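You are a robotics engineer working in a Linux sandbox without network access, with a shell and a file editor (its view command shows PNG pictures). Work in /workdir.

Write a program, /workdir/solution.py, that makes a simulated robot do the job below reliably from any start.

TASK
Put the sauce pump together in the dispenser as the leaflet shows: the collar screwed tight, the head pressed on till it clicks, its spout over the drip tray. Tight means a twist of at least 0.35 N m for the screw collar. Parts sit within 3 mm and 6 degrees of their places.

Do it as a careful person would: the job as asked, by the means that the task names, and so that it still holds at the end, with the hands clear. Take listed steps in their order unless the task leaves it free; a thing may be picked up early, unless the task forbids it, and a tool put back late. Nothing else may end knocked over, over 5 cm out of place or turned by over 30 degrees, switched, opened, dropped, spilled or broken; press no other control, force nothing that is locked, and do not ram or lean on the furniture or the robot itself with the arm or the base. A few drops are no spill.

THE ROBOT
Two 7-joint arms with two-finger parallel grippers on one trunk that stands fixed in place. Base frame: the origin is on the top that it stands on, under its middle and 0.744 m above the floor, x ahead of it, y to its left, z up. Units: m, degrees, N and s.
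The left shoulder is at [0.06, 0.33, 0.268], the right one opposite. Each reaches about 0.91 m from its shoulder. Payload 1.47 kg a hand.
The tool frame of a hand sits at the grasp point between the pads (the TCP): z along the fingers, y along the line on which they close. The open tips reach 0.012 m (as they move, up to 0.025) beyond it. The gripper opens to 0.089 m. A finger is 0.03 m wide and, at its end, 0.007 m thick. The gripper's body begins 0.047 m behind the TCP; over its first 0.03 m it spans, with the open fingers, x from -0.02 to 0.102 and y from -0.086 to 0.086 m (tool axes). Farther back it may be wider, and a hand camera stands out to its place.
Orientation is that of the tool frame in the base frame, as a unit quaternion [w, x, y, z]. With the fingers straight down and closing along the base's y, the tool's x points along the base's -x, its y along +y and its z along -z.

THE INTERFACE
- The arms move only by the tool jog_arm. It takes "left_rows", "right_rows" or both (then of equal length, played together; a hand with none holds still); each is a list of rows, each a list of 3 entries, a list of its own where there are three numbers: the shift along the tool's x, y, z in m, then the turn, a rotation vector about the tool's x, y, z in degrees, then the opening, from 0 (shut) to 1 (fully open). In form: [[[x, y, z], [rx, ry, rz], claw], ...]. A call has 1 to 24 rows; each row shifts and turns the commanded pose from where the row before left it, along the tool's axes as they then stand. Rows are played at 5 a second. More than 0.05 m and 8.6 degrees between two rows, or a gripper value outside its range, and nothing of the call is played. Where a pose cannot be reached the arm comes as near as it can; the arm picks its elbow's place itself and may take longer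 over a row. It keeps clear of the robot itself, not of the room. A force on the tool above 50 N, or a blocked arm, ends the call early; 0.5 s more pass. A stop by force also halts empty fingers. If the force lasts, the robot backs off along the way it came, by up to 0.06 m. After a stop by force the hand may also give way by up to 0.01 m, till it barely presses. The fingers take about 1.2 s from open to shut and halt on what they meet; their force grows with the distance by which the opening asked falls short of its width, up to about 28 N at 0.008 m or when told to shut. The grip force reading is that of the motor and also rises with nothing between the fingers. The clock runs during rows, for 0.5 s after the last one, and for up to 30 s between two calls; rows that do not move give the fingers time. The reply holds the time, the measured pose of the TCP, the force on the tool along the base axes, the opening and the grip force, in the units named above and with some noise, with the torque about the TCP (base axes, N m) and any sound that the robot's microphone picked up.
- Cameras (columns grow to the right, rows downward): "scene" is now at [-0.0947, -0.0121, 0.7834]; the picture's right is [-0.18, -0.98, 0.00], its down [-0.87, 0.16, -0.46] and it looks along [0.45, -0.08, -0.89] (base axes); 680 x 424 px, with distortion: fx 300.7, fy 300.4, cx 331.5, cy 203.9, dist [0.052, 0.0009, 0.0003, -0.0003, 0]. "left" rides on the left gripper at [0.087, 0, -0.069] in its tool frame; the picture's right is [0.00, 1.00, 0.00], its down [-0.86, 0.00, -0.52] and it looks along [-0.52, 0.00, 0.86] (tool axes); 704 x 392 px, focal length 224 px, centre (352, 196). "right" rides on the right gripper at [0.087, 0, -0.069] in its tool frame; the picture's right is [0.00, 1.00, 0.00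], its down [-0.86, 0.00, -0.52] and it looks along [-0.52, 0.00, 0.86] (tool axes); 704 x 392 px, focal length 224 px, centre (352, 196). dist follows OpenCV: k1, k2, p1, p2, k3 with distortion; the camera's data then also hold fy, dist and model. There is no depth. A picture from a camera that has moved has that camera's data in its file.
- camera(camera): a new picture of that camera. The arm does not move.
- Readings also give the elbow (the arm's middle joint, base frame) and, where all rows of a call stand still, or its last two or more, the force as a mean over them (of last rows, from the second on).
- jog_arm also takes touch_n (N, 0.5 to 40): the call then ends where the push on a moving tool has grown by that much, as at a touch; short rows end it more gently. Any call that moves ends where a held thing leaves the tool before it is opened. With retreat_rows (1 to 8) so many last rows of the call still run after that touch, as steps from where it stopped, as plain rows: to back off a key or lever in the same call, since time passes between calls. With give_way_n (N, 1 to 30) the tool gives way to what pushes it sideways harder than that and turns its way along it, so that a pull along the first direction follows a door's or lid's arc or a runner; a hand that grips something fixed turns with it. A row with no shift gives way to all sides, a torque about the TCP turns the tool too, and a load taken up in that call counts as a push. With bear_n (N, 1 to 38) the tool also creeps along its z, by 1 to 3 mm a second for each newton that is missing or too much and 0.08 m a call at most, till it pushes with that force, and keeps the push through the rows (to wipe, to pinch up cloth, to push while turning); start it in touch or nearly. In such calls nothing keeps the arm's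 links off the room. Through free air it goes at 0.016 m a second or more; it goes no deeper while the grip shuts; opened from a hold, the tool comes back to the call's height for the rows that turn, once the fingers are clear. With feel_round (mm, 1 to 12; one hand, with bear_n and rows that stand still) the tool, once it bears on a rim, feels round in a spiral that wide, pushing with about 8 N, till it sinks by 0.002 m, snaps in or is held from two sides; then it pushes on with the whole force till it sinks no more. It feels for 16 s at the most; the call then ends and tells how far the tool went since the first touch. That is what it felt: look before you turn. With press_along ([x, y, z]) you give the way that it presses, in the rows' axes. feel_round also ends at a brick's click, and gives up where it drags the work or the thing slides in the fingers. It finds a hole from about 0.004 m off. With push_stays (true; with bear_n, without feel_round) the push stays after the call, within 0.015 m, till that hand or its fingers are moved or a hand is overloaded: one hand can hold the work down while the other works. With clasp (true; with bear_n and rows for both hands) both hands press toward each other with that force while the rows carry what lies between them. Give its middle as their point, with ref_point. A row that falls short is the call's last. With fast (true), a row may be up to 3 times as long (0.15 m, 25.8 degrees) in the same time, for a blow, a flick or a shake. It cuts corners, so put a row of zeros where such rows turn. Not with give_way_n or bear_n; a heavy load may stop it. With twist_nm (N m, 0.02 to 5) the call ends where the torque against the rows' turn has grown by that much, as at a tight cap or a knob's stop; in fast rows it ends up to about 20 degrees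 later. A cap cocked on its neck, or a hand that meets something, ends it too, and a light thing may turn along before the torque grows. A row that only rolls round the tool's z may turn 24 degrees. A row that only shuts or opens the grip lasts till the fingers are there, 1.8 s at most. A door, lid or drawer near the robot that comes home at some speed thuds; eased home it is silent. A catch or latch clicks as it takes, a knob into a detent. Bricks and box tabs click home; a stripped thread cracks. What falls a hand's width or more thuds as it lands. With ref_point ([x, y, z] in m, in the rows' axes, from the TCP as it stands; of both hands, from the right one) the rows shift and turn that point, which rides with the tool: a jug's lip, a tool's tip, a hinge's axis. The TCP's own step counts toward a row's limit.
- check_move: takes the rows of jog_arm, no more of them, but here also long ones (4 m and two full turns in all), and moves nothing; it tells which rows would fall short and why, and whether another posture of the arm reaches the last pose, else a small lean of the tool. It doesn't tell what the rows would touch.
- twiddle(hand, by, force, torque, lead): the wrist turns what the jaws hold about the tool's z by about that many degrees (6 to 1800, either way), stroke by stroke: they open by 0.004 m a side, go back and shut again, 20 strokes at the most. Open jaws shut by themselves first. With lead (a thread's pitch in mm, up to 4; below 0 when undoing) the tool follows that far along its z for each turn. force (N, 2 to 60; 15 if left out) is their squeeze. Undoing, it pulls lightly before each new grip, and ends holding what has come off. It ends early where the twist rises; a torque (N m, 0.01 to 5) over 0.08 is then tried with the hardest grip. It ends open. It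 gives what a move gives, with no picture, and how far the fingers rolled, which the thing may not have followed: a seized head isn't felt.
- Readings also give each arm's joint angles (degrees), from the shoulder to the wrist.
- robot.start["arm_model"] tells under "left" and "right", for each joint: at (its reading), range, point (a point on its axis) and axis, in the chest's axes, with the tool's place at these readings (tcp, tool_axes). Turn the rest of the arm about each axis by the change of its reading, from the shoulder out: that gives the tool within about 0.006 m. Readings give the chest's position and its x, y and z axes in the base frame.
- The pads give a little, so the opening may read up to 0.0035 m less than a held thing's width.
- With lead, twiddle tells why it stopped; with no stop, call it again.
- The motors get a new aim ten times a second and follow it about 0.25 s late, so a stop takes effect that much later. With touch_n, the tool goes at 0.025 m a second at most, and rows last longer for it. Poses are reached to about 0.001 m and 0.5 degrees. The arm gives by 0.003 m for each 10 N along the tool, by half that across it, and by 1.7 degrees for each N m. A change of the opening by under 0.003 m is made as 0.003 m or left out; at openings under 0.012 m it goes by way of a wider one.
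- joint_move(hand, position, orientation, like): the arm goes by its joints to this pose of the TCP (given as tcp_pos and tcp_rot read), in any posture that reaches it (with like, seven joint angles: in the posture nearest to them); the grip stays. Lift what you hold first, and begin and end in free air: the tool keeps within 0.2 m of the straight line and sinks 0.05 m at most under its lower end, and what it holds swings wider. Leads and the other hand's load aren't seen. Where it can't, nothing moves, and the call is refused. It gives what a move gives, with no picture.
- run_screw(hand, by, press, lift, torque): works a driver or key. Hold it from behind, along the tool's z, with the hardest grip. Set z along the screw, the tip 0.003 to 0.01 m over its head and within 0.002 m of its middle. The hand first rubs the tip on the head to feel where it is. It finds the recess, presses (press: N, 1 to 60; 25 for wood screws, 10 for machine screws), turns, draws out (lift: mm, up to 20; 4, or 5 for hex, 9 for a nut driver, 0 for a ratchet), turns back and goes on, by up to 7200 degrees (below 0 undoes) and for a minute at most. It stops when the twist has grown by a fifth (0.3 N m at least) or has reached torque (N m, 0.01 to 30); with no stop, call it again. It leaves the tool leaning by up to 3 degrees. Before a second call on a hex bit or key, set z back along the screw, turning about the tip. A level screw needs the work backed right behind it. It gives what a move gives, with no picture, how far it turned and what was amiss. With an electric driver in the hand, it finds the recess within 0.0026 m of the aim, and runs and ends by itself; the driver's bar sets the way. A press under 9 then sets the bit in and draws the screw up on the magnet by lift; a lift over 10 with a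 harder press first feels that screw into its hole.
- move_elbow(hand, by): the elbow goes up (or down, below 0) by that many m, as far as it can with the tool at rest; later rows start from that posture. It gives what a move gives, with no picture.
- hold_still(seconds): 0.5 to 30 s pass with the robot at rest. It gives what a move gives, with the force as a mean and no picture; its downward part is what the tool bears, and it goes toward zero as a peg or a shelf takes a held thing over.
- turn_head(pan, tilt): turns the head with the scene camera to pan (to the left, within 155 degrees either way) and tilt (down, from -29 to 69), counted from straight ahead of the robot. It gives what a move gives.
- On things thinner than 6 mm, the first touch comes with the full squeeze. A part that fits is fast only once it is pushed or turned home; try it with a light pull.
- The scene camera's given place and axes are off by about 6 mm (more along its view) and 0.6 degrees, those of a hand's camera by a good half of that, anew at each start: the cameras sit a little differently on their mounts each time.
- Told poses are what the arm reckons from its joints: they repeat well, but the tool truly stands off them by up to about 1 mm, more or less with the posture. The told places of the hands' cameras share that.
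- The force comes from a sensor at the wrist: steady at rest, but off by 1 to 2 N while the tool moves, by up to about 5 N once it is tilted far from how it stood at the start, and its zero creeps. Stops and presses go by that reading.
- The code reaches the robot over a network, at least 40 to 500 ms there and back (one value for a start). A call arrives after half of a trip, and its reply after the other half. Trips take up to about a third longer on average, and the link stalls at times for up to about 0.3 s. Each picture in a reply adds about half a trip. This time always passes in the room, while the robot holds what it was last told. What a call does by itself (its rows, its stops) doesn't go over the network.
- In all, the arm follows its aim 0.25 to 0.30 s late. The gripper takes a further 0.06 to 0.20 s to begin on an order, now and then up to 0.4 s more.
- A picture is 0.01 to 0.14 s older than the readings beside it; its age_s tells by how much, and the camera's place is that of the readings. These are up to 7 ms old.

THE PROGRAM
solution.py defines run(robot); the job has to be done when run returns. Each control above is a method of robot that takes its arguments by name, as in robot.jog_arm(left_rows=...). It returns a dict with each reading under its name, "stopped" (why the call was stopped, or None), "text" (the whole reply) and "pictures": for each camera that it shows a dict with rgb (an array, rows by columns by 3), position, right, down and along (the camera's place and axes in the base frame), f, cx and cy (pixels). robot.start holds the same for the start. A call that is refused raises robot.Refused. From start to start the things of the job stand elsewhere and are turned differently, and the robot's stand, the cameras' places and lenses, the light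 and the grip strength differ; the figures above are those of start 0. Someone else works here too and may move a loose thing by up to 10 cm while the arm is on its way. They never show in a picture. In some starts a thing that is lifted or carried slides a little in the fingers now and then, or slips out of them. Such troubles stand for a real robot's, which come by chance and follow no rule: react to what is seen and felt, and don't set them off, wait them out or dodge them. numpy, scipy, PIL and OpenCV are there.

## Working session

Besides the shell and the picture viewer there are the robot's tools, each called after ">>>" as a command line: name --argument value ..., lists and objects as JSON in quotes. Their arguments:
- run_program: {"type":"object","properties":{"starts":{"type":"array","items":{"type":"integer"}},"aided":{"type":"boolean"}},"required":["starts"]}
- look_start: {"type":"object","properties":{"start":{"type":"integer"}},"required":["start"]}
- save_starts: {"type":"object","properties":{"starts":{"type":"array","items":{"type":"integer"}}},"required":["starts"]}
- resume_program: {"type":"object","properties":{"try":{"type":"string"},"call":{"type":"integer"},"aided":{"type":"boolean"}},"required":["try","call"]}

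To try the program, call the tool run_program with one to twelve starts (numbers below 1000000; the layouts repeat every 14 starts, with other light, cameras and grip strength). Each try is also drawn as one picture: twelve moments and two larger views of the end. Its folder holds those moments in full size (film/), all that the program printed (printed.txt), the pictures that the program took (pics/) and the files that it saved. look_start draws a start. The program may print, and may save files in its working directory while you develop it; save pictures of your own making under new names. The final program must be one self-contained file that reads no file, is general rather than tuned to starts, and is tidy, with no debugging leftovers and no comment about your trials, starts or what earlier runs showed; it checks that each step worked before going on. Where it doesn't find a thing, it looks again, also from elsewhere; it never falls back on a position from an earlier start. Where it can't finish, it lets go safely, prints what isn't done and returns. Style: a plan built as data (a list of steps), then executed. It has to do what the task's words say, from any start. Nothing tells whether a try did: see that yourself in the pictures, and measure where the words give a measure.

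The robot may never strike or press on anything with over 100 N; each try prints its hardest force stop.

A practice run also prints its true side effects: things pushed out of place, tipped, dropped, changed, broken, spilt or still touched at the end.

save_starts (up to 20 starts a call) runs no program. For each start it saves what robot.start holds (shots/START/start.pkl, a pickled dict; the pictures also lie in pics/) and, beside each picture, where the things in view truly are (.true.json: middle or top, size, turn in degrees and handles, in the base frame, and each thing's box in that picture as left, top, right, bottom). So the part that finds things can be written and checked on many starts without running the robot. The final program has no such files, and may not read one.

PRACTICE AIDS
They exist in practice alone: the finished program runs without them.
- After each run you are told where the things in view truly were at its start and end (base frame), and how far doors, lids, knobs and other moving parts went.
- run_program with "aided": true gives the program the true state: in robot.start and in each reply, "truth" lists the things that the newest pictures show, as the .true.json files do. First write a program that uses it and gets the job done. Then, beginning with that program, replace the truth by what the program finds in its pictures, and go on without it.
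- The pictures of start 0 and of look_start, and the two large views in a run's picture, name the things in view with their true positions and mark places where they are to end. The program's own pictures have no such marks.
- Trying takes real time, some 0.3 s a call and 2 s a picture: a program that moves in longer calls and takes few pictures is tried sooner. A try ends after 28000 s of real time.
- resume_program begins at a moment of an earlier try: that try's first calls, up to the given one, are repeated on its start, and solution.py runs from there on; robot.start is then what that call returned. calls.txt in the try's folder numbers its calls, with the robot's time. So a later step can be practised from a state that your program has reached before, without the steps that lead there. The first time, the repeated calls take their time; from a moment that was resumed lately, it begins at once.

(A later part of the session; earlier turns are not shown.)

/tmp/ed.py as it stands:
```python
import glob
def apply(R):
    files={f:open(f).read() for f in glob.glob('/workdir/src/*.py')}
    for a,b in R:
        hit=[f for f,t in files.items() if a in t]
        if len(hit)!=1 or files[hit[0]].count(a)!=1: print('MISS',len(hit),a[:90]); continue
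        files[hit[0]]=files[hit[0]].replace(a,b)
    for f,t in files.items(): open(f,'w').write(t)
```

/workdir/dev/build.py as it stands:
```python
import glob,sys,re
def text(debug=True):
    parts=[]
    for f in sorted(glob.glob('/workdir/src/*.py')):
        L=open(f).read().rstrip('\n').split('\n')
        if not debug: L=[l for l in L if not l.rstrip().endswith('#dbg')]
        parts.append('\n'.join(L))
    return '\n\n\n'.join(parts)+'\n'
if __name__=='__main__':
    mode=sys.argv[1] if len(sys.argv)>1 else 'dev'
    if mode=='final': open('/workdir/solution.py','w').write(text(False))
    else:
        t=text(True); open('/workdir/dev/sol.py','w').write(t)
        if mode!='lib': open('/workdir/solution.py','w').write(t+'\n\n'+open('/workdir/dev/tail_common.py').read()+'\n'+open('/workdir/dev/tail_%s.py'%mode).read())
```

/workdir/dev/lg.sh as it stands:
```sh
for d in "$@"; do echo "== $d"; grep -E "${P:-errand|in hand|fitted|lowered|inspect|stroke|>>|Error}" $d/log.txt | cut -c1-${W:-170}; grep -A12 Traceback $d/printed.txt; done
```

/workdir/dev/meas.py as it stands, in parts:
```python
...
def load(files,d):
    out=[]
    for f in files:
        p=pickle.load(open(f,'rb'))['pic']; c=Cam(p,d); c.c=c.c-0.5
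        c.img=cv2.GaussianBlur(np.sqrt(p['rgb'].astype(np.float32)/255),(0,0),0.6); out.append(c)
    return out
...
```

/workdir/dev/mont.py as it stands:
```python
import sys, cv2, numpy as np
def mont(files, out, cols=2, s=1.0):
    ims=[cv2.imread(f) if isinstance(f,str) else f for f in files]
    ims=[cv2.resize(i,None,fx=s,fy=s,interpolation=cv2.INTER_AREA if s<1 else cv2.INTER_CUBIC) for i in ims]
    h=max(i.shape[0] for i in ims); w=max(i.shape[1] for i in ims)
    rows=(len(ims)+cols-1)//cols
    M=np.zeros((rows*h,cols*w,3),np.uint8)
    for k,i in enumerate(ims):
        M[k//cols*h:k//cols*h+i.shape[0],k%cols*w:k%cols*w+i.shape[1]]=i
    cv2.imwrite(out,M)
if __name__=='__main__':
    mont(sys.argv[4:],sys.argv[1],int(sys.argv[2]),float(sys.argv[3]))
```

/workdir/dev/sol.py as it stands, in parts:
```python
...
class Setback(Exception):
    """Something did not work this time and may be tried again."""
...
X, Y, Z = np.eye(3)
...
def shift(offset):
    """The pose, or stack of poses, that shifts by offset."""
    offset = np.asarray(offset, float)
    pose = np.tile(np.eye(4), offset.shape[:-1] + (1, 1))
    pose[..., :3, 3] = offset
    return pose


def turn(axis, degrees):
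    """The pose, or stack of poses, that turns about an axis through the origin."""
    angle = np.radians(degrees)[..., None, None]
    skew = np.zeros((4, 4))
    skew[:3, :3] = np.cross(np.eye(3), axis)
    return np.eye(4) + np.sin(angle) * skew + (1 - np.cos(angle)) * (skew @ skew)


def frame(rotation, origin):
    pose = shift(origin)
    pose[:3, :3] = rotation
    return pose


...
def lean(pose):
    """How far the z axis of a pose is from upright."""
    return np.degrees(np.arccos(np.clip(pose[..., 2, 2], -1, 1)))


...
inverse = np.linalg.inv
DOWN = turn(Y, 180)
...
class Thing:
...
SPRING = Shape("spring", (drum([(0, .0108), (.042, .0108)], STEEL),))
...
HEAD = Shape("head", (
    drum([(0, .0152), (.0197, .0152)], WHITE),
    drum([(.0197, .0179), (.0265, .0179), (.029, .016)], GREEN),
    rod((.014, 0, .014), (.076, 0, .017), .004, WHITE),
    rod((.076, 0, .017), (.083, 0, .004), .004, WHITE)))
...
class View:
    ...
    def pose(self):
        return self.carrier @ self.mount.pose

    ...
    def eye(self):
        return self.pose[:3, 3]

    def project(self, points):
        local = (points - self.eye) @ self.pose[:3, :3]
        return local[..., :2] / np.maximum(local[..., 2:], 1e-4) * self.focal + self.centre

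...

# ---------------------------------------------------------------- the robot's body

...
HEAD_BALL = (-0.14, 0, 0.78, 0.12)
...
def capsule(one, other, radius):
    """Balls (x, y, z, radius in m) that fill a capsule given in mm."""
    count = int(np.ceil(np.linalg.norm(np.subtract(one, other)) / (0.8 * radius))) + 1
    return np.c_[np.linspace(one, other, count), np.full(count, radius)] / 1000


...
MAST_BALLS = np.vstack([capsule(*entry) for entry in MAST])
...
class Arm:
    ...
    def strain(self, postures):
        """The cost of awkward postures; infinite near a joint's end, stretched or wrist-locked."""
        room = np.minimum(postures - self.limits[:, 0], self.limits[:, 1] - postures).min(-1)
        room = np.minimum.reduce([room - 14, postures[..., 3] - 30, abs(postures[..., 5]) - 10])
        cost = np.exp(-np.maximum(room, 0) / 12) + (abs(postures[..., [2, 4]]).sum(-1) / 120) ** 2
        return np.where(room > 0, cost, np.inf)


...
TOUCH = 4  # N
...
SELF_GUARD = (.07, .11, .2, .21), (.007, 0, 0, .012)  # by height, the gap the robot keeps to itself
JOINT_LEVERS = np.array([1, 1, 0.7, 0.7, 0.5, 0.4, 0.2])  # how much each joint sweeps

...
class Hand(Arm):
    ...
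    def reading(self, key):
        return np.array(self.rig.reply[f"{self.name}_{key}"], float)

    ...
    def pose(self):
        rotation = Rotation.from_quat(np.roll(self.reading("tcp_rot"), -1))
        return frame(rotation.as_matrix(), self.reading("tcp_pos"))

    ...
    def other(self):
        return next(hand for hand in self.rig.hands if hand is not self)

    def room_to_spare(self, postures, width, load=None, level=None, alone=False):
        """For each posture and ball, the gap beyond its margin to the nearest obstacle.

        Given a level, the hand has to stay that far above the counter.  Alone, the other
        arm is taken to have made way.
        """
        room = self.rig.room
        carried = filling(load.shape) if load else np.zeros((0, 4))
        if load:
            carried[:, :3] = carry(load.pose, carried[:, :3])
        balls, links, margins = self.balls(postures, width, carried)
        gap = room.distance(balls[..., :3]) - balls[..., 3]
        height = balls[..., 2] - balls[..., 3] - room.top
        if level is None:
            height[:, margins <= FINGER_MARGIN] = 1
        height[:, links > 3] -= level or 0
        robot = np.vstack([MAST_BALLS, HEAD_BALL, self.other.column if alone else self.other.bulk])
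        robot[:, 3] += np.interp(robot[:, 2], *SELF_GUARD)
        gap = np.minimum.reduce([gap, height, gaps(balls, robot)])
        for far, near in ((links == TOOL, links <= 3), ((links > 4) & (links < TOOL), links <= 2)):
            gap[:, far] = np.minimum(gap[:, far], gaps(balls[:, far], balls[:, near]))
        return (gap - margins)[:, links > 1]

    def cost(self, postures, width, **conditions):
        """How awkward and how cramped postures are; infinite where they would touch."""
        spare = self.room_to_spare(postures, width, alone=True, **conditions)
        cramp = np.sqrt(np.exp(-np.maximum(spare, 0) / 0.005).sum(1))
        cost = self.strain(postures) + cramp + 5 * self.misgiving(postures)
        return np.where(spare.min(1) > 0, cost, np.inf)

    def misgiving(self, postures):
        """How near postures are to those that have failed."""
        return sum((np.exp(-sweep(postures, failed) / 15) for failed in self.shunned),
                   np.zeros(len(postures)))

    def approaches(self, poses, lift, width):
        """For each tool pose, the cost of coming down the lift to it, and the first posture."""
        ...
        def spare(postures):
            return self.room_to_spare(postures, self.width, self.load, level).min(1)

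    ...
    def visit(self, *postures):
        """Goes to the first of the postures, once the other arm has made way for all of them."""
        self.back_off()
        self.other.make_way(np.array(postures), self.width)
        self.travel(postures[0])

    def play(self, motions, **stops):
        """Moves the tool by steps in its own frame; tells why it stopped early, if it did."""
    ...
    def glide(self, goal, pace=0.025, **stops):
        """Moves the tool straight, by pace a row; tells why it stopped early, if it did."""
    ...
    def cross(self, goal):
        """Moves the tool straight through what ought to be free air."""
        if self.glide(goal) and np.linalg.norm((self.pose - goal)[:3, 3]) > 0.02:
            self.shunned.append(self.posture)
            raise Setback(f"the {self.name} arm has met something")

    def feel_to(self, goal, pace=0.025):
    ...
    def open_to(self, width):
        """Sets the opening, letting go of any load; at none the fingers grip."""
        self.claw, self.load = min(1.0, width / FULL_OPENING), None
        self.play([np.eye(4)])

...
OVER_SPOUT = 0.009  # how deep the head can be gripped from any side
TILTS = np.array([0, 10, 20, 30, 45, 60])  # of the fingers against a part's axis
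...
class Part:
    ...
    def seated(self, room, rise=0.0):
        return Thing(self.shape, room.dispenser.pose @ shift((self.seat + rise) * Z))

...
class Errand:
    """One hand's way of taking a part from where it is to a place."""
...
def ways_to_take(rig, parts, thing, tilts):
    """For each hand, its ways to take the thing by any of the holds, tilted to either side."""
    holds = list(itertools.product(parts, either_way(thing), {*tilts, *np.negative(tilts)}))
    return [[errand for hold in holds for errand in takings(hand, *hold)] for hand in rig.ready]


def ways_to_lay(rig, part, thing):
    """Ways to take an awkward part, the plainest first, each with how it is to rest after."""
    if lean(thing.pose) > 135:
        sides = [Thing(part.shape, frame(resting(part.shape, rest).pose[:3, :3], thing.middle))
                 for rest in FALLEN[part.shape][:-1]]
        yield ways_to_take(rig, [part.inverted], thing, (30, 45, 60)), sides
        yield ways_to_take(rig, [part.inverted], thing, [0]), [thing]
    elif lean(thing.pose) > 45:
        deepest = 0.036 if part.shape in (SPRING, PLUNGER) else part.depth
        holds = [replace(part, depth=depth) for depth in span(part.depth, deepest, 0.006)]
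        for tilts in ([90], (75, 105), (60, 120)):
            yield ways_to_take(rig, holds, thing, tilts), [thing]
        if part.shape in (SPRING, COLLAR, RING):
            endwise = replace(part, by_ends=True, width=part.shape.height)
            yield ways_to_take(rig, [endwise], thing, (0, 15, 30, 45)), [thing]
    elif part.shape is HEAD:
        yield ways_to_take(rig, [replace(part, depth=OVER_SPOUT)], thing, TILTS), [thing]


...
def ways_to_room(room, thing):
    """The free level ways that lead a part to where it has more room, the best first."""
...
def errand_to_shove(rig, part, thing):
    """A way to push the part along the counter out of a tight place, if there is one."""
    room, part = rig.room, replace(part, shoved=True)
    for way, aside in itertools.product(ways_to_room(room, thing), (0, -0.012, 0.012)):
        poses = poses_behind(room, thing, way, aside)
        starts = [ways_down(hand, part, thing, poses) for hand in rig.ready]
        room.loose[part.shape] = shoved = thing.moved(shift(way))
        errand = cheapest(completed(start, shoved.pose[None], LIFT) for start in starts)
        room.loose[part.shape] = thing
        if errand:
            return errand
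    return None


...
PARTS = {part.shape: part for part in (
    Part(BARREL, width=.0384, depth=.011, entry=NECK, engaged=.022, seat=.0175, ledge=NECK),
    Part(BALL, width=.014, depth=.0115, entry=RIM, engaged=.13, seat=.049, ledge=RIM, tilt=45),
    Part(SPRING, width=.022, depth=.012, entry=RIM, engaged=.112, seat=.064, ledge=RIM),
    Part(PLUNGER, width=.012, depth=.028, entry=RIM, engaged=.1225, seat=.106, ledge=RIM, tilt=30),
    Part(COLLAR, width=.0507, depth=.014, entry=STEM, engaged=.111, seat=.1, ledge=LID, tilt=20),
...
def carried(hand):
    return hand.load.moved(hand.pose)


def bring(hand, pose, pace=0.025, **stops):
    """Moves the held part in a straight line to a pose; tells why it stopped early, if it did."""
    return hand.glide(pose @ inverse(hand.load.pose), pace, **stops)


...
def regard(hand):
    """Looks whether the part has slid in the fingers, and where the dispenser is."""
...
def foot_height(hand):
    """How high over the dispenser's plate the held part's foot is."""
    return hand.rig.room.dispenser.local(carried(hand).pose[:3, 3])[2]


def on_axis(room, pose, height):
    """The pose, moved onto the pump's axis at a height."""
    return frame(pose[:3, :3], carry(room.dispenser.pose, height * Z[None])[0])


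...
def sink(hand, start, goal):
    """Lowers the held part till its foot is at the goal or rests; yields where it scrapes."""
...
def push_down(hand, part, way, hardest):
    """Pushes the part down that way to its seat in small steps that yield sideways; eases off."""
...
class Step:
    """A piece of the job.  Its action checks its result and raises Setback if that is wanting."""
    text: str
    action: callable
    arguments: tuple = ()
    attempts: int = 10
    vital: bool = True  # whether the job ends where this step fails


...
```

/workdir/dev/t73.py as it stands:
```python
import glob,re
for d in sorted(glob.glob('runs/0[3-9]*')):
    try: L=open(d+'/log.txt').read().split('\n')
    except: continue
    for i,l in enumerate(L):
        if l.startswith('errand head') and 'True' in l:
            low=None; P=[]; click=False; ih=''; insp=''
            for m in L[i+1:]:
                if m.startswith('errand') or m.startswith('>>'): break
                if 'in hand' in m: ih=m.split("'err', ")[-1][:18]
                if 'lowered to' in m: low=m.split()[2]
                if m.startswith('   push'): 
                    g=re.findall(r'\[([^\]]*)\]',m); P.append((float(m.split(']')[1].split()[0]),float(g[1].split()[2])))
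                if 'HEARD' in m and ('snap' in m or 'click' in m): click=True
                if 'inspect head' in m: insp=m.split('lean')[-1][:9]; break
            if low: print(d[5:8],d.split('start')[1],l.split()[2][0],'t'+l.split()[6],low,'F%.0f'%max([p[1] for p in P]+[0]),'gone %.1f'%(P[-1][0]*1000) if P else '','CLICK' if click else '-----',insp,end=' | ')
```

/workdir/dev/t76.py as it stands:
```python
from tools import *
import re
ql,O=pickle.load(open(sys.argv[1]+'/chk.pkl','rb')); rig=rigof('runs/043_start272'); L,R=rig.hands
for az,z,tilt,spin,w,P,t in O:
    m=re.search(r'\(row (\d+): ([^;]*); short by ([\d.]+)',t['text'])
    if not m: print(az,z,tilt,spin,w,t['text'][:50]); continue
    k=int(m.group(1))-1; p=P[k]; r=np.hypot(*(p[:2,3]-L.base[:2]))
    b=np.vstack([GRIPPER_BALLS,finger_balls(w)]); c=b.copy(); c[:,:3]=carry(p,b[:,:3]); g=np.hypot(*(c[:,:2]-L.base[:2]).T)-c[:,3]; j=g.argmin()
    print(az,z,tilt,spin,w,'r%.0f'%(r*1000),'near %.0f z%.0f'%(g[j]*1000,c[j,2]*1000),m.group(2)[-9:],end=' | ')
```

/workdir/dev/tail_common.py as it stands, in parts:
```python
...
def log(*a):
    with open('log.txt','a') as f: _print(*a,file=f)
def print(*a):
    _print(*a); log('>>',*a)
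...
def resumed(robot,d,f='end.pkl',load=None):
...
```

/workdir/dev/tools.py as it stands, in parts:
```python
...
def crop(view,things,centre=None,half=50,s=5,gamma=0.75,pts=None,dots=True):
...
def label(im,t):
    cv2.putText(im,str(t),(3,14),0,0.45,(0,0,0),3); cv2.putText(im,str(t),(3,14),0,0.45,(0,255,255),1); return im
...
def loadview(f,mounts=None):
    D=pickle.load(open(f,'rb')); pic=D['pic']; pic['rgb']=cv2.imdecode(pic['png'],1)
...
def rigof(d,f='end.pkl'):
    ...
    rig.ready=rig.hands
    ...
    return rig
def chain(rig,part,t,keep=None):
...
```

```bash
cd /workdir; awk '/DONE slide/{p=1} p' runs/043_start275/log.txt | grep -A12 "errand head.*shove" | grep "errand\|glide\|picture" | cut -c1-150; cat > dev/t77.py <<'E'
from tools import *
d='runs/043_start275'; last=None; ims=[]
for f in sorted(glob.glob(d+'/v???.pkl')):
    D=pickle.load(open(f,'rb'))
    for t in D['truth']:
        if t['name']=='pump head' and (t['centre'],t['yaw'])!=last:
            last=t['centre'],t['yaw']; print(f[-7:-4],D['tag'],t['centre'],t['yaw'],t['tilt'])
            v=loadview(f); ims.append(label(crop(v,[],centre=v.project(np.array(t['centre'])),half=(110,80),s=2),f[-7:-4]))
cv2.imwrite('v/a.png',np.hstack(ims[-3:]))
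E
python dev/t77.py; awk '/shove/{p=1} p' runs/043_start275/log.txt | grep "sought head" | awk '{print $3,$4,$5,$6,$7}' | uniq | head -24 | tr '\n' ';'
```

```text
errand head left shove 4.8 tilt 140 lean 180 [ 83.  24.  -1. 104.   9.  91.  11.] [ 78.  21.  -0. 108.   7.  91.   8.]
   picture 44 left pick head t=450 cpu=68
   glide [36.  10.9 47.6] off [ 0.   0.1 -0.1] [-0.1  0.  -0.2] F [ 0.  -0.4  0.2] q [ 80.  29.   2. 107.  10.  83.  13.]  
   picture 45 left pick head t=452 cpu=68
   glide [6.9 2.2 8.8] off [-0.5 -0.5 -0.2] [ 0.  -0.4  0.3] F [-0.2 -0.1  0. ] q [ 81.  30.   2. 107.  10.  81.  14.]  
   glide [16.3  4.8 23.7] off [0.  0.2 0.2] [-0.1  0.  -0.1] F [-0.2 -0.2  0.4] q [ 81.  33.   3. 108.  11.  78.  13.]  
errand head left shove 4.5 tilt 140 lean 180 [ 75.  18.  -1. 113.  18.  86.  21.] [ 70.  12.  -0. 121.  15.  85.  18.]
   picture 94 left pick head t=1003 cpu=322
   glide [32.3  8.1 50.4] off [ 0.2 -0.5 -0.1] [ 0.3  0.3 -0.3] F [ 0.7 -0.3  0.4] q [ 72.  24.   2. 116.  19.  77.  20.]  
   picture 95 left pick head t=1005 cpu=322
   glide [6.  1.5 9.6] off [-0.   0.2  0.6] [0.1 0.3 0. ] F [ 0.6 -0.5  0.4] q [ 72.  24.   2. 117.  19.  75.  20.]  
000 survey [0.125, -0.02, 0.014] 31.0 0
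041 grip head [0.125, -0.02, 0.014] 32.0 0
042 grip head [0.107, -0.037, 0.014] -124.0 180
046 pick head [0.118, -0.022, 0.014] -118.0 180
096 pick head [0.134, 0.002, 0.014] -144.0 180
0 0.04 [ 0.096 -0.018;180 0.07 [ 0.087 -0.006;0 0.04 [0.093 0.006 0.0132];179 0.16 [ 0.0873 -0.0056;0 0.04 [0.093 0.006 0.0132];179 0.16 [ 0.0873 -0.0056;0 0.04 [0.093 0.006 0.0132];179 0.16 [ 0.0873 -0.0056;0 0.04 [0.093 0.006 0.0132];179 0.16 [ 0.0873 -0.0056;0 0.04 [0.093 0.006 0.0132];179 0.16 [ 0.0873 -0.0056;0 0.04 [0.093 0.006 0.0132];179 0.16 [ 0.0873 -0.0056;0 0.04 [0.093 0.006 0.0132];179 0.16 [ 0.0873 -0.0056;0 0.04 [0.093 0.006 0.0132];179 0.16 [ 0.0873 -0.0056;0 0.04 [0.093 0.006 0.0132];179 0.16 [ 0.0873 -0.0056;0 0.03 [0.093 0.006 0.0132];180 0.18 [ 0.0871 -0.0056;0 0.03 [0.093 0.006 0.0132];180 0.18 [ 0.0871 -0.0056;
```

View /workdir/v/a.png

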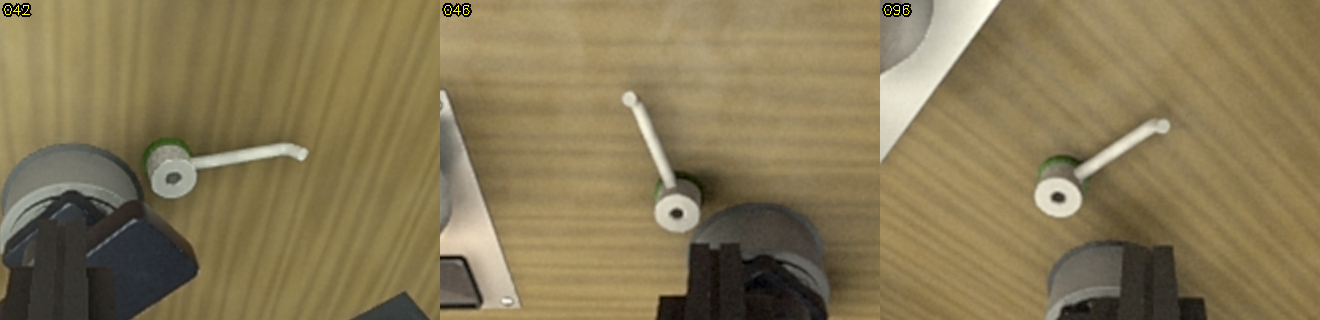

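```bash
cd /workdir; awk '/DONE slide/{p=1} p' runs/043_start275/log.txt | grep -A18 "errand head.*shove" | grep "glide" | sed -n '4,5p;9,10p' | cut -c1-200; grep "sought head" runs/043_start275/log.txt | awk '$3>100{print $3,$4,$5,$6,$7}' | uniq -c | awk '{print $1"x",$2,$3,$4,$5,$6}' | tr '\n' ';' | cut -c1-1500; cat dev/t43.py | head -40
```

```text
   glide [  1.9 -59.9  -1.7] off [ 1.  -2.1  0. ] [-0.1 -0.1 -0. ] F [0. 0. 0.] q [ 78.  31.  -1. 111.   8.  78.   7.]  
   glide [-61.9  43.4 -77.4] off [-0.2 -0.1  0.6] [0. 0. 0.] F [-0.2 -0.2  0.3] q [ 79.  23.   2. 105.  10.  91.  13.]  
   glide [  1.1 -60.   -0.6] off [-1.3  0.6 -0.5] [ 0.  -0.1  0.1] F [ 0.5 -0.5  0.1] q [ 69.  24.   1. 124.  17.  70.  15.]  
   glide [-54.2  45.3 -87.1] off [-0.9  0.   1.2] [-0.4 -0.2 -0.2] F [ 0.3 -0.7  0. ] q [ 70.  17.   4. 114.  18.  85.  23.]  
1x 180 0.41 [ 0.0789 -0.0174;1x 180 0.38 [ 0.0786 -0.0179;1x 180 0.07 [ 0.087 -0.006;9x 179 0.16 [ 0.0873 -0.0056;5x 180 0.18 [ 0.0871 -0.0056;1x 179 0.21 [ 0.0878 -0.006;4x 180 0.09 [ 0.087 -0.006;3x 180 0.18 [ 0.087 -0.0063;2x 180 0.09 [ 0.087 -0.006;4x 180 0.07 [ 0.087 -0.003;1x 180 0.24 [ 0.0878 -0.0061;12x 180 0.11 [ 0.09 -0.006;1x 180 0.2 [ 0.0872 -0.0064;1x 180 0.22 [ 0.0871 -0.0063;1x 180 0.25 [0.1139 0.0294 0.0132];1x 180 0.31 [0.1133 0.0294 0.0135];1x 179 0.2 [0.1137 0.0297 0.0133];3x 179 0.23 [0.1135 0.0294 0.0132];1x 180 0.26 [0.1132 0.0296 0.0131];1x 179 0.23 [0.1139 0.0296 0.0132];3x 180 0.22 [0.1133 0.0295 0.013;2x 179 0.22 [0.1129 0.0296 0.0131];1x 180 0.26 [0.1125 0.0296 0.0135];1x 180 0.22 [0.1141 0.0296 0.0133];3x 180 0.21 [0.1138 0.0296 0.0133];2x 179 0.22 [0.1134 0.0298 0.0132];1x 179 0.26 [0.1132 0.0295 0.0136];1x 179 0.19 [0.1136 0.0295 0.0133];3x 180 0.21 [0.1134 0.0294 0.0132];4x 180 0.24 [0.1131 0.0296 0.0132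];1x 180 0.29 [0.1131 0.0294 0.0135];1x 179 0.22 [0.1135 0.0295 0.0133];1x 179 0.26 [0.1134 0.0293 0.0133];1x 180 0.23 [0.1134 0.029 0.0132];1x 180 0.22 [0.1134 0.03 0.0129];1x 180 0.29 [0.1134 0.03 0.0129];
# Monte-Carlo: fallen / moved parts, can they be fetched?
from tools import *
from multiprocessing import Pool
RUNS=sorted({int(d.split('start')[1])%14:d for d in sorted(glob.glob('runs/02[349]_*')) if os.path.exists(d+'/s02.pkl') and len(pickle.load(open(d+'/s02.pkl','rb'))['loose'])==7}.values())
ORDER=[BARREL,BALL,SPRING,PLUNGER,COLLAR,RING,HEAD]
def case(seed,mode):
    rng=np.random.default_rng(seed); d=RUNS[rng.integers(len(RUNS))]; rig=rigof(d,'s02.pkl'); room=rig.room; sh=ORDER[seed%7]
    for o in ORDER[:seed%7]: room.loose.pop(o); room.fitted[o]=shift(PARTS[o].seat*Z)
    t0=room.loose.pop(sh)
    robot=np.vstack([MAST_BALLS,*(h.column for h in rig.hands)])
    for k in range(1000):
        if mode in('fall','flip','roll'):
            s=rng.choice([0,rng.random(),1],p=[.3,.5,.2]); p=t0.middle*(1-s)+s*room.dispenser.middle+rng.normal(0,.12 if sh is BALL else .06,3)
            rests=[r for r in FALLEN[sh] if (r[0]<170)==(mode!='flip')] or [UPRIGHT]; r=rests[rng.integers(len(rests))]
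            t=Thing(sh,shift(p)@turn(Z,rng.random()*360)@resting(sh,r).pose)
        else:
            t=t0.moved(shift(t0.middle+turn(Z,rng.random()*360)[:3,0]*rng.uniform(.03,.1))@turn(Z,rng.uniform(-30,30))@shift(-t0.middle))
        t=settled(room,t); c=t.corners; x,y,_=room.dispenser.local(t.middle)
        if room.distance(c+.001*Z).min()>0 and gaps(np.c_[c,0*c[:,0]],robot).min()>0 and DEPTH[0]<x<DEPTH[1]-.02 and abs(y)<.63 and room.distance(t.middle[None])[0]>.004: break
    if mode=='roll':
        way=turn(Z,rng.random()*360)[:3,0] if sh is BALL else np.cross(t.pose[:3,2],Z)*rng.choice([-1,1])
        for k in range(int(rng.exponential(.25)/.002)):
            u=settled(room,t.moved(shift(way*.002))); c=u.corners; x,y,_=room.dispenser.local(u.middle)
            if u.middle[2]>t.middle[2]+.001 or room.distance(c+.001*Z).min()<0 or gaps(np.c_[c,0*c[:,0]],robot).min()<0 or not(x<DEPTH[1]-.02 and abs(y)<.63): break
            t=u
    return d,rig,t
def job(a):
    d,rig,t=case(*a); return a[0],d[-3:],t.shape.name,t.middle[:2].round(2),rig.room.dispenser.local(t.middle)[:2].round(2),chain(rig,PARTS[t.shape],t)
if __name__=='__main__':
    seeds=eval(sys.argv[2]); N={}
    for r in Pool(2).imap(job,[(s,sys.argv[1]) for s in seeds]):
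        ok=r[-1][-1].startswith('pump'); N.setdefault(r[2],[]).append(len(r[-1]) if ok else 0)
        if not ok or len(sys.argv)>3: print(*r,flush=True)
    for k,v in N.items(): print(k,''.join(map(str,v)))
```

```bash
cd /workdir; cat > dev/tail_chk.py <<'E'
def run(robot):
    rig=resumed(robot,'runs/043_start272'); L,R=rig.hands; out=[]
    def row(m,claw): return [m[:3,3].tolist(),Rotation.from_matrix(m[:3,:3]).as_rotvec(degrees=True).tolist(),claw]
    for H,B,azs in ((R,L,(0,-22,-45,-68,-90,-112)),(L,R,(0,45,90))):
      for az in azs:
        for tilt,spin in ((40,180),(40,90),(40,-90),(25,135)):
            A=shift(B.base)@turn(Z,az); P=lambda r,z:A@shift((r,0,z))@turn(Y,tilt)@turn(Z,180+spin)@DOWN
            c,q=H.approaches(P(.17,.11)[None],.01*Z,.036)
            if not np.isfinite(c[0]): continue
            try: H.visit(q[0])
            except Setback as e: continue
            for w,zs in ((0,(.02,.07)),(.036,(.025,))):
                H.open_to(w)
                for z in zs:
                    poses=[H.pose,P(.17,z)]+[P(r,z) for r in np.linspace(.135,.069,23)]
                    t=robot.check_move(**{H.name+'_rows':[row(inverse(a)@b,H.claw) for a,b in zip(poses,poses[1:])]})
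                    out.append((az,z,tilt,spin,w,np.array(poses[1:]),{'text':t['text'],'base':B.base}))
    pickle.dump((L.posture,out),open('chk.pkl','wb'))
E
python dev/build.py chk; sed -i 's/L.base\[:2\]/t["base"][:2]/g' dev/t76.py
```

```text
(no output)
```

>>> resume_program --try "043_start272" --call 262 --aided true

```text
start 272: the program ran to its end; ended at 732 s after 190 calls; force stops 0; side effects: none; picture: runs/045_start272/film.png
truly, at the start (base frame, m): pump barrel middle [0.584, 0.22, 0.046], turned 135.0 degrees; valve ball middle [0.647, 0.403, 0.0], turned 126.0 degrees; pump spring middle [0.205, 0.223, 0.003], turned 53.0 degrees; pump plunger middle [0.12, 0.097, 0.025], turned -47.0 degrees; portion ring middle [0.359, 0.318, 0.0], turned -147.0 degrees; screw collar middle [0.06, -0.16, 0.007], turned 30.0 degrees; pump head middle [0.026, 0.133, 0.007], turned -106.0 degrees; sauce pump leaflet middle [0.573, -0.039, 0.125], turned -127.0 degrees; drying stand middle [0.523, 0.291, 0.024], turned -147.0 degrees
truly, at the end (base frame, m): pump barrel middle [0.336, 0.129, 0.066], turned 108.0 degrees; pump spring middle [0.139, 0.314, 0.003], turned 17.0 degrees; pump plunger middle [0.12, 0.097, 0.025], turned -47.0 degrees; screw collar middle [0.06, -0.16, 0.007], turned 30.0 degrees; pump head middle [0.026, 0.133, 0.007], turned -106.0 degrees
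```

```bash
cd /workdir; python dev/t76.py runs/045_start272 | sed "s/ot's body//g; s/near /n/g"
```

```text
0 0.02 25 135 0 r102 n78 z120  | 0 0.07 25 135 0 every row is in reach
0 0.025 25 135 0.036 r105 n72 z17  | -22 0.02 40 180 0 r99 n64 z138  | -22 0.07 40 180 0 every row is in reach
-22 0.025 40 180 0.036 r99 n64 z143  | -22 0.02 40 90 0 r93 n73 z7  | -22 0.07 40 90 0 every row is in reach
-22 0.025 40 90 0.036 r114 n80 z24  | -22 0.02 40 -90 0 r93 n73 z7  | -22 0.07 40 -90 0 every row is in reach
-22 0.025 40 -90 0.036 r114 n80 z24  | -22 0.02 25 135 0 r102 n78 z120  | -22 0.07 25 135 0 every row is in reach
-22 0.025 25 135 0.036 r105 n72 z17  | -45 0.02 40 180 0 r93 n58 z138  | -45 0.07 40 180 0 every row is in reach
-45 0.025 40 180 0.036 r93 n58 z143  | -45 0.02 40 90 0 r90 n70 z7  | -45 0.07 40 90 0 every row is in reach
-45 0.025 40 90 0.036 r108 n74 z24  | -45 0.02 40 -90 0 r90 n70 z7  | -45 0.07 40 -90 0 r93 n73 z57  | -45 0.025 40 -90 0.036 r108 n74 z24  | -45 0.02 25 135 0 r96 n73 z120  | -45 0.07 25 135 0 every row is in reach
-45 0.025 25 135 0.036 r99 n66 z17  | -68 0.02 40 180 0 r90 n55 z138  | -68 0.07 40 180 0 r96 n61 z188  | -68 0.025 40 180 0.036 r90 n55 z143  | -68 0.02 40 90 0 r84 n64 z7  | -68 0.07 40 90 0 r87 n67 z57  | -68 0.025 40 90 0.036 r102 n68 z24  | -68 0.02 40 -90 0 r84 n64 z7  | -68 0.07 40 -90 0 every row is in reach
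-68 0.025 40 -90 0.036 r102 n68 z24  | -68 0.02 25 135 0 r90 n68 z6  | -68 0.07 25 135 0 every row is in reach
-68 0.025 25 135 0.036 r93 n60 z17  | -90 0.02 40 180 0 r93 n58 z138  | -90 0.07 40 180 0 every row is in reach
-90 0.025 40 180 0.036 r93 n58 z143  | -90 0.02 40 90 0 r78 n58 z7  | -90 0.07 40 90 0 r84 n64 z57  | -90 0.025 40 90 0.036 r96 n62 z24  | -90 0.02 40 -90 0 r78 n58 z7  | -90 0.07 40 -90 0 every row is in reach
-90 0.025 40 -90 0.036 r96 n62 z24  | 0 0.02 25 135 0 r102 n78 z120  | 0 0.07 25 135 0 every row is in reach
0 0.025 25 135 0.036 r108 n75 z17  | 45 0.02 40 180 0 r96 n61 z138  | 45 0.07 40 180 0 every row is in reach
45 0.025 40 180 0.036 r96 n61 z143  | 45 0.02 40 90 0 r90 n70 z7  | 45 0.07 40 90 0 every row is in reach
45 0.025 40 90 0.036 r108 n74 z24  | 45 0.02 40 -90 0 r90 n70 z7  | 45 0.07 40 -90 0 every row is in reach
45 0.025 40 -90 0.036 r108 n74 z24  | 45 0.02 25 135 0 r99 n76 z120  | 45 0.07 25 135 0 every row is in reach
45 0.025 25 135 0.036 r102 n69 z17  | 90 0.02 40 180 0 r93 n58 z138  | 90 0.07 40 180 0 every row is in reach
90 0.025 40 180 0.036 r93 n58 z143  | 90 0.02 40 90 0 r78 n58 z7  | 90 0.07 40 90 0 r84 n64 z57  | 90 0.025 40 90 0.036 r96 n62 z24  | 90 0.02 40 -90 0 r75 n55 z7  | 90 0.07 40 -90 0 every row is in reach
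90 0.025 40 -90 0.036 r96 n62 z24  | 
```

```bash
cd /workdir; cat > /tmp/e3.py <<'E'
import sys; sys.path.insert(0,'/tmp')
from ed import apply
apply([
('''JOINT_LEVERS =''','''BASE_GUARD = capsule((15, 0, 25), (15, 0, 100), 60)  # what it keeps out of round an arm's base
JOINT_LEVERS ='''),
('''        robot = np.vstack([MAST_BALLS, HEAD_BALL, self.other.column if alone else self.other.bulk])
''','''        robot = np.vstack([MAST_BALLS, HEAD_BALL, self.other.column if alone else self.other.bulk,
                           *(BASE_GUARD + np.r_[hand.base, 0] for hand in self.rig.hands)])
'''),
('''        cost = self.strain(postures) + cramp + 5 * self.misgiving(postures)
        return np.where(spare.min(1) > 0, cost, np.inf)''','''        misgiving = self.misgiving(postures)
        cost = self.strain(postures) + cramp + 5 * misgiving
        return np.where((spare.min(1) > 0) & (misgiving < 1.9), cost, np.inf)'''),
('''"""How awkward and how cramped postures are; infinite where they would touch."""''','''"""How awkward and cramped postures are; infinite where they touch or failed twice."""'''),
('''        if self.glide(goal) and np.linalg.norm((self.pose - goal)[:3, 3]) > 0.02:
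            self.shunned.append(self.posture)
            raise Setback(f"the {self.name} arm has met something")''','''        self.glide(goal)
        if np.linalg.norm((self.pose - goal)[:3, 3]) > 0.02:
            self.shunned.append(self.posture)
            raise Setback(f"the {self.name} arm was held up")'''),
('''    for way, aside in itertools.product(ways_to_room(room, thing), (0, -0.012, 0.012)):
''','''    ways = ways_to_room(room, thing)
    for way, aside in [*itertools.product(ways, (0, -0.012, 0.012)),
                       *itertools.product(ways, (-0.02, 0.02))]:
'''),
('''    if lean(thing.pose) > 135:
        sides =''','''    shallow = replace(part, depth=OVER_SPOUT)
    if lean(thing.pose) > 135:
        sides ='''),
('''        yield ways_to_take(rig, [part.inverted], thing, [0]), [thing]
''','''        yield ways_to_take(rig, [part.inverted], thing, [0]), [thing]
        yield ways_to_take(rig, [shallow.inverted], thing, TILTS), [thing]
'''),
('''[replace(part, depth=OVER_SPOUT)], thing, TILTS)''','''[shallow], thing, TILTS)'''),
('    attempts: int = 10','    attempts: int = 16'),
])
E
python /tmp/e3.py; grep -n "picture.*hand head" runs/043_start269/log.txt; grep -n "picture.*pick spring" runs/043_start272/log.txt | sed -n '3p;17,19p'; grep "camera" runs/043_start269/calls.txt | awk '($2>380&&$2<390)||($2>700&&$2<900)' | tr '\n' ';'
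cat > dev/t78.py <<'E'
from tools import *
for d,f,sh in (('runs/043_start272','v040.pkl',SPRING),('runs/043_start275','v045.pkl',HEAD),('runs/043_start275','v095.pkl',HEAD),('runs/043_start275',None,HEAD)):
    rig=rigof(d,f or 'v095.pkl'); t=rig.room.loose[sh]
    if not f: t=Thing(HEAD,shift((.1134,.0295,t.pose[2,3]))@turn(Z,-26)@frame(t.pose[:3,:3],(0,0,0)))
    K=[]; print(t.middle,chain(rig,PARTS[sh],t,K),K and (K[0].place-t.pose)[:3,3])
E
python dev/t78.py
```

```text
295:   picture 43 right hand head t=385 cpu=49
466:   picture 74 right hand head t=657 cpu=134
529:   picture 86 right hand head t=736 cpu=150
248:   picture 38 right pick spring t=383 cpu=136
281 384.7 s camera;471 705.3 s camera;474 709.9 s camera;478 716.6 s camera;482 721.4 s camera;485 723.5 s camera;490 727.8 s camera;496 736.3 s camera;512 751.1 s camera;516 758.2 s camera;520 763.9 s camera;524 768.1 s camera;528 775.2 s camera;532 781.0 s camera;535 785.0 s camera;538 791.3 s camera;542 797.5 s camera;546 804.3 s camera;550 812.1 s camera;553 817.6 s camera;561 832.2 s camera;565 841.1 s camera;570 851.7 s camera;573 858.8 s camera;577 868.8 s camera;580 875.0 s camera;584 883.0 s camera;588 892.9 s camera;591 899.8 s camera;[0.1424 0.3136 0.0027] ['SHOVE r c4.0 tilt20 lean90 8s', 'SHOVE l c6.9 tilt40 lean90 5s', 'pump r c6.6 tilt45 lean0 0s'] [0.023  0.0554 0.    ]
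[ 0.0777 -0.018   0.0133] ['head r c7.1 tilt150 lean180 3s', 'head l c10.5 tilt135 lean82 5s', 'head r c3.9 tilt60 lean0 1s', 'pump l c2.1 tilt0 lean0 0s'] [ 0.1494 -0.0581 -0.0001]
[ 0.0872 -0.0062  0.0133] ['head r c6.1 tilt160 lean180 3s', 'head l c10.4 tilt135 lean82 4s', 'head r c3.9 tilt60 lean0 1s', 'pump l c2.1 tilt0 lean0 0s'] [ 0.14   -0.0699 -0.0001]
[0.1134 0.0295 0.0133] ['head r c5.8 tilt170 lean180 3s', 'head l c11.0 tilt135 lean82 10s', 'head l c3.9 tilt45 lean0 1s', 'pump l c2.1 tilt0 lean0 0s'] [ 0.1137 -0.1056 -0.0001]
```

```bash
cd /workdir; cat > dev/tail_res.py <<'E'
def run(robot):
    f='v043.pkl' if robot.start['time']<400 else 'v086.pkl'
    rig=resumed(robot,'runs/043_start269',f); hand=rig.hands[1]; part=PARTS[HEAD]; hand.grip=hand.width
    hand.errand=Errand(0,hand,part,None,None,None,None,part.seated(rig.room).pose)
    def truth():
        return [(t['name'][5:9],t['centre'],t['tilt']) for t in robot.camera(camera='right')['truth'] if t['name'] in('pump head','pump plunger')]
    regard(hand)
    for off in ((0,0,0),(0,-.002,0),(.004,0,0),(-.003,.004,0),(0,.002,0)):
        above = shift(off) @ on_axis(rig.room, hand.errand.place, part.entry + 0.004)
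        bring(hand, above, 0.015, touch_n=2 * TOUCH); sink(hand, above, part.seat-.002)
        a=foot_height(hand); p=hand.pose; t0=rig.reply['time']
        s=hand.play([np.eye(4)]*5,bear_n=10,feel_round=8,press_along=(-Z@hand.pose[:3,:3]).tolist())
        log('TEST',off,round(a,4),round(foot_height(hand),4),(hand.pose-p)[:3,3],hand.reading('force'),round(rig.reply['time']-t0,1),s,[l[:300] for l in rig.reply['text'].split('\n') if 'fe' in l and 'force' not in l[:12]],truth())
        hand.glide(shift(.012*Z)@hand.pose,.004)
E
python dev/build.py res
```

```text
(no output)
```

>>> resume_program --try "043_start269" --call 281 --aided true

```text
start 269: the program ran to its end; ended at 483 s after 28 calls; force stops 0; side effects: st head is still touched; picture: runs/046_start269/film.png
truly, at the start (base frame, m): pump barrel middle [0.252, -0.211, 0.044], turned -60.0 degrees; pump spring middle [0.551, -0.18, 0.011], turned 118.0 degrees; pump plunger middle [0.47, -0.092, 0.023], turned -166.0 degrees; portion ring middle [0.419, -0.477, -0.003], turned -17.0 degrees; screw collar middle [0.327, -0.387, 0.004], turned 115.0 degrees; pump head middle [0.652, -0.255, 0.005], turned 124.0 degrees; sauce pump leaflet middle [0.545, 0.081, 0.123], turned -41.0 degrees; drying stand middle [0.19, -0.088, 0.021], turned -37.0 degrees
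truly, at the end (base frame, m): pump barrel middle [0.407, -0.207, 0.064], turned -37.0 degrees; pump spring middle [0.408, -0.207, 0.078], turned 133.0 degrees; pump plunger middle [0.408, -0.205, 0.133], turned -170.0 degrees; portion ring middle [0.408, -0.205, 0.128], turned 26.0 degrees; screw collar middle [0.407, -0.206, 0.107], turned -20.0 degrees; pump head middle [0.391, -0.229, 0.185], turned -36.0 degrees; sauce pump leaflet middle [0.545, 0.081, 0.123], turned -41.0 degrees; drying stand middle [0.19, -0.088, 0.021], turned -37.0 degrees
```

```bash
cd /workdir; P="TEST|Error" W=620 bash dev/lg.sh runs/046_start269
```

```text
== runs/046_start269
TEST (0, 0, 0) 0.1712 0.1652 [ 0.0061  0.0044 -0.006 ] [-3.6  3.1  6.5] 17.2 None [] [('plun', [0.41, -0.206, 0.132], 7), ('head', [0.393, -0.232, 0.175], 3)]
TEST (0, -0.002, 0) 0.1719 0.1654 [ 0.0048  0.0047 -0.0065] [-4.3 -1.4  8.6] 17.2 None [] [('plun', [0.409, -0.206, 0.132], 5), ('head', [0.391, -0.233, 0.175], 2)]
TEST (0.004, 0, 0) 0.1717 0.1651 [-0.0015  0.0094 -0.0066] [-2.5 -4.8  8.1] 17.2 None [] [('plun', [0.408, -0.204, 0.132], 6), ('head', [0.389, -0.227, 0.176], 5)]
TEST (-0.003, 0.004, 0) 0.172 0.1661 [ 0.0044 -0.0005 -0.0059] [-0.5 -0.6  0.2] 9.0 stopped in row 5 (right hand): it sank and bears again, or is held from two sides; the commanded pose is now the measured one [] [('plun', [0.408, -0.207, 0.132], 3), ('head', [0.39, -0.233, 0.176], 5)]
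TEST (0, 0.002, 0) 0.1696 0.1644 [ 0.0028  0.0066 -0.0052] [-4.2 -0.4  7.1] 17.2 None [] [('plun', [0.408, -0.204, 0.132], 6), ('head', [0.39, -0.228, 0.176], 7)]
```

```bash
cd /workdir; cat > dev/tail_res.py <<'E'
def run(robot):
    f='v043.pkl' if robot.start['time']<400 else 'v086.pkl'
    rig=resumed(robot,'runs/043_start269',f); hand=rig.hands[1]; part=PARTS[HEAD]; hand.grip=hand.width
    hand.errand=Errand(0,hand,part,None,None,None,None,part.seated(rig.room).pose)
    def truth():
        return [(t['name'][5:9],t['centre'][:2],t['tilt']) for t in robot.camera(camera='right')['truth'] if t['name'] in('pump head','pump plunger')]
    regard(hand)
    for off in ((0,0,0),(0,-.002,0),(.004,0,0),(.005,.003,0),(-.003,.004,0),(0,.007,0),(-.004,.001,0),(0,.0045,0),(0,.0024,0),(0,.0012,0),(0,0,0)):
        above = shift(off) @ on_axis(rig.room, hand.errand.place, part.entry + 0.004)
        bring(hand, above, 0.015, touch_n=2 * TOUCH); z=hand.reading('ft_torque'); f0=hand.reading('force'); sink(hand, above, part.seat-.002)
        a=foot_height(hand); push_down(hand,part,a-part.seat,11)
        F=hand.reading('force')-f0; T=hand.reading('ft_torque')-z; arm=hand.pose[:3,3]-carried(hand).pose[:3,3]
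        log('TEST',np.array(off[:2])*1000,round(a,4),round(foot_height(hand),4),F,T,'r',(np.cross(Z,T)/F[2]*1000).round(1)[:2],(np.cross(Z,T+np.cross(arm,F))/F[2]*1000).round(1)[:2],truth())
        bring(hand,above,.004)
E
python dev/build.py res
```

```text
(no output)
```

>>> resume_program --try "043_start269" --call 281 --aided true

```text
start 269: the program ran to its end; ended at 472 s after 106 calls; force stops 0; side effects: st head is still touched; picture: runs/047_start269/film.png
truly, at the start (base frame, m): pump barrel middle [0.252, -0.211, 0.044], turned -60.0 degrees; pump spring middle [0.551, -0.18, 0.011], turned 118.0 degrees; pump plunger middle [0.47, -0.092, 0.023], turned -166.0 degrees; portion ring middle [0.419, -0.477, -0.003], turned -17.0 degrees; screw collar middle [0.327, -0.387, 0.004], turned 115.0 degrees; pump head middle [0.652, -0.255, 0.005], turned 124.0 degrees; sauce pump leaflet middle [0.545, 0.081, 0.123], turned -41.0 degrees; drying stand middle [0.19, -0.088, 0.021], turned -37.0 degrees
truly, at the end (base frame, m): pump plunger middle [0.407, -0.207, 0.132], turned -173.0 degrees; portion ring middle [0.407, -0.207, 0.128], turned 35.0 degrees; screw collar middle [0.407, -0.206, 0.107], turned -20.0 degrees; pump head middle [0.387, -0.236, 0.184], turned -37.0 degrees; drying stand middle [0.19, -0.088, 0.021], turned -37.0 degrees; sauce pump leaflet middle [0.545, 0.081, 0.123], turned -41.0 degrees
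```

```bash
cd /workdir; P="TEST|Error" W=620 bash dev/lg.sh runs/047_start269; grep -B1 TEST runs/047_start269/log.txt | grep push | cut -c1-110
```

```text
== runs/047_start269
TEST [0 0] 0.171 0.1709 [ 0.2 -0.1  0.2] [-0.02  0.02  0.01] r [-100. -100.] [-141.5  -78.8] [('plun', [0.407, -0.206], 1), ('head', [0.387, -0.236], 0)]
TEST [ 0. -2.] 0.1709 0.1708 [-0.6 -0.4  1.1] [ 0.02 -0.05  0.01] r [45.5 18.2] [68.5 33.6] [('plun', [0.408, -0.206], 1), ('head', [0.386, -0.237], 1)]
TEST [4. 0.] 0.1707 0.1706 [-0.1 -0.1  0.7] [0.02 0.   0.01] r [ 0.  28.6] [ 6.  34.9] [('plun', [0.408, -0.206], 1), ('head', [0.391, -0.236], 0)]
TEST [5. 3.] 0.1707 0.1707 [-0.4 -0.2  0.9] [0.03 0.02 0.02] r [-22.2  33.3] [-3.7 42.9] [('plun', [0.408, -0.206], 0), ('head', [0.392, -0.233], 1)]
TEST [-3.  4.] 0.1705 0.1707 [-0.4  0.3  1.2] [-0.04  0.   -0.01] r [ -0.  -33.3] [ 14.1 -43.4] [('plun', [0.408, -0.207], 0), ('head', [0.383, -0.232], 1)]
TEST [0. 7.] 0.1704 0.1704 [-0.1 -0.1  1.1] [-0.03  0.04  0.  ] r [-36.4 -27.3] [-32.4 -23.4] [('plun', [0.408, -0.206], 0), ('head', [0.387, -0.228], 1)]
TEST [-4.  1.] 0.1709 0.1707 [0.2 0.  1.2] [-0.03  0.05  0.  ] r [-41.7 -25. ] [-48.4 -24.6] [('plun', [0.408, -0.206], 1), ('head', [0.382, -0.235], 1)]
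TEST [0.  4.5] 0.1705 0.1702 [ 0.1 -1.1  0.6] [-0.03  0.06  0.  ] r [-100.  -50.] [-106.8   26.5] [('plun', [0.408, -0.206], 0), ('head', [0.387, -0.232], 1)]
TEST [0.  2.4] 0.1678 0.1654 [ 0.6 -0.2  0.9] [0.03 0.   0.01] r [ 0.  33.3] [-27.5  42.8] [('plun', [0.408, -0.206], 0), ('head', [0.387, -0.233], 1)]
TEST [0.  1.2] 0.1688 0.1651 [1.  0.3 1. ] [ 0.01  0.05 -0.01] r [-50.  10.] [-91.7  -2.2] [('plun', [0.408, -0.206], 0), ('head', [0.387, -0.234], 1)]
TEST [0 0] 0.1676 0.1655 [-0.2  2.5  0.7] [ 0.07 -0.09  0.03] r [128.6 100. ] [140.5 -48.1] [('plun', [0.407, -0.207], 2), ('head', [0.386, -0.236], 1)]
   push [-1.7 -0.3 -8. ] 0.0001 of 0.011 [-1.7 -1.4 13.3] [0.01 0.05 0.01] [0.5 0. ] 0.5 None 
   push [-1.2 -1.  -8. ] -0.0001 of 0.0109 [-2.8  0.1 13.5] [0.13 0.07 0.01] [-0.2  0.3] 0.2 None 
   push [-1.5 -0.1 -8. ] 0.0 of 0.0107 [-1.4 -1.2 13.2] [-0.04  0.1   0.  ] [0.3 0. ] 0.5 None 
   push [-1.7 -1.  -8. ] 0.0 of 0.0107 [-1.2 -1.1 13.1] [-0.06  0.12  0.01] [0.3 0.2] 0.5 None 
   push [-1.1 -0.6 -8. ] -0.0001 of 0.0105 [-3.  -1.  14.3] [-0.1   0.02 -0.03] [-0.2 -0.3] 0.6 None 
   push [-1.6 -0.5 -8. ] 0.0 of 0.0104 [-1.6 -1.3 13.2] [-0.12  0.07 -0.01] [0.1 0.3] 0.2 None 
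   push [-1.5 -1.  -8. ] 0.0001 of 0.0109 [-1.2  0.3 12.5] [ 0.02 -0.05 -0.01] [0.3 0.3] 0.3 None 
   push [-1.4  0.  -8. ] -0.0001 of 0.0105 [-1.5 -0.8 13.4] [-0.12  0.06 -0.02] [ 0.5 -0.3] 0.6 None 
   push [ -1.1  -0.3 -10. ] 0.0024 of 0.0078 [-0.4 -1.4 12.1] [-0.03 -0.01 -0.01] [ 0.4 -0.1] 0.3 None 
   push [ -1.8  -0.3 -12. ] 0.0037 of 0.0088 [-0.3  0.7 13.5] [ 0.    0.05 -0.01] [0.7 0.4] 0.6 None 
   push [ -2.4  -0.1 -10. ] 0.0022 of 0.0076 [-1.7 -1.  11.6] [ 0.   -0.07  0.  ] [-0.1  0.4] 0.6 None 
```

```bash
cd /workdir; sed -e "s/^            if low: print.*/            if low and P: print('%.1f'%(1000*(float(low)-([p for p in P if p[1]>12]+P[-1:])[0][0])),end=' ')/" dev/t73.py > /tmp/t73b.py; python /tmp/t73b.py | tr ' ' '\n' | sort -n | tail -12 | tr '\n' ' '; echo; echo ball; grep -h "inspect ball" runs/0[2-4]*/log.txt | sed "s/('err', \[//; s/[],]//g" | awk '{e=sqrt($4*$4+$5*$5); print (e<5?"in":"out"),$3}' | sort -k1,1 -k2,2n | awk '{a[$1]=a[$1]" "$2} END{for(k in a) print k,a[k]}'; echo spring;  grep -h "inspect spring" runs/0[2-4]*/log.txt | sed "s/('err', \[//; s/[],]//g" | awk '{e=sqrt($4*$4+$5*$5); print (e<5?"in":"out"),$3}' | sort -k1,1 -k2,2n | awk '{a[$1]=a[$1]" "$2} END{for(k in a) print k,a[k]}'
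```

```text
165.8 165.8 165.8 166.0 166.1 166.1 166.5 167.1 167.3 170.5 171.4 172.0 
ball
in  0.27 0.29 0.29 0.3 0.32 0.33 0.33 0.33 0.34 0.34 0.34 0.34 0.35 0.36 0.37 0.37 0.38 0.38 0.4 0.4 0.4 0.4 0.41 0.41 0.41 0.41 0.41 0.41 0.42 0.42 0.42 0.43 0.44 0.45 0.46 0.46 0.46 0.46 0.47 0.47 0.48 0.48 0.49 0.49 0.49 0.5 0.5 0.5 0.5 0.51 0.51 0.52 0.52 0.53 0.53 0.53 0.54 0.55 0.55 0.56 0.57 0.58 0.59 0.59 0.6 0.6 0.62 0.64 0.64 0.65 0.65 0.66 0.67 0.67 0.7 0.71 0.72 0.73 0.74 0.75 0.76 0.83 0.87 0.89 0.93 0.95 0.96 1.0 1.02 1.25 1.33
out  0.01 0.02 0.03 0.15 0.22
spring
in  -0.31 -0.31 -0.3 -0.28 -0.28 -0.27 -0.27 -0.27 -0.27 -0.26 -0.24 -0.24 -0.23 -0.23 -0.17 -0.17 -0.15 -0.14 -0.14 -0.14 -0.14 -0.13 -0.13 -0.13 -0.12 -0.12 -0.11 -0.11 -0.11 -0.1 -0.09 -0.09 -0.09 -0.09 -0.08 -0.08 -0.08 -0.08 -0.08 -0.08 -0.08 -0.07 -0.07 -0.07 -0.07 -0.07 -0.07 -0.07 -0.07 -0.06 -0.06 -0.06 -0.06 -0.06 -0.05 -0.05 -0.05 -0.05 -0.04 -0.04 -0.04 -0.04 -0.04 -0.03 -0.03 -0.03 -0.03 -0.03 -0.03 -0.02 -0.02 -0.02 -0.02 -0.01 -0.01 -0.01 -0.01 -0.01 -0.01 -0.0 -0.0 0.01 0.01 0.02 0.02 0.03 0.03 0.05 0.05 0.07 0.08 0.09 0.1 0.1 0.11 0.11 0.11 0.12 0.12 0.13 0.13 0.13 0.13 0.13 0.13 0.14 0.14 0.15 0.15 0.16 0.16 0.16 0.18 0.2 0.21 0.22 0.26 0.26 0.32 0.33 0.34 0.38 0.39 0.39 0.39 0.4 0.4 0.41 0.42 0.42 0.42 0.43 0.43 0.43 0.43 0.44 0.44 0.44 0.45 0.45 0.45 0.45 0.45 0.46 0.46 0.46 0.46 0.47 0.47 0.48 0.48 0.48 0.48 0.49 0.49 0.5 0.5 0.5 0.51 0.51 0.51 0.52 0.53 0.53 0.53 0.53 0.54 0.54 0.55 0.55 0.55 0.55 0.56 0.56 0.56 0.57 0.58 0.58 0.59 0.59 0.59 0.59 0.61 0.61 0.65 0.65 0.65 0.66 0.66
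```

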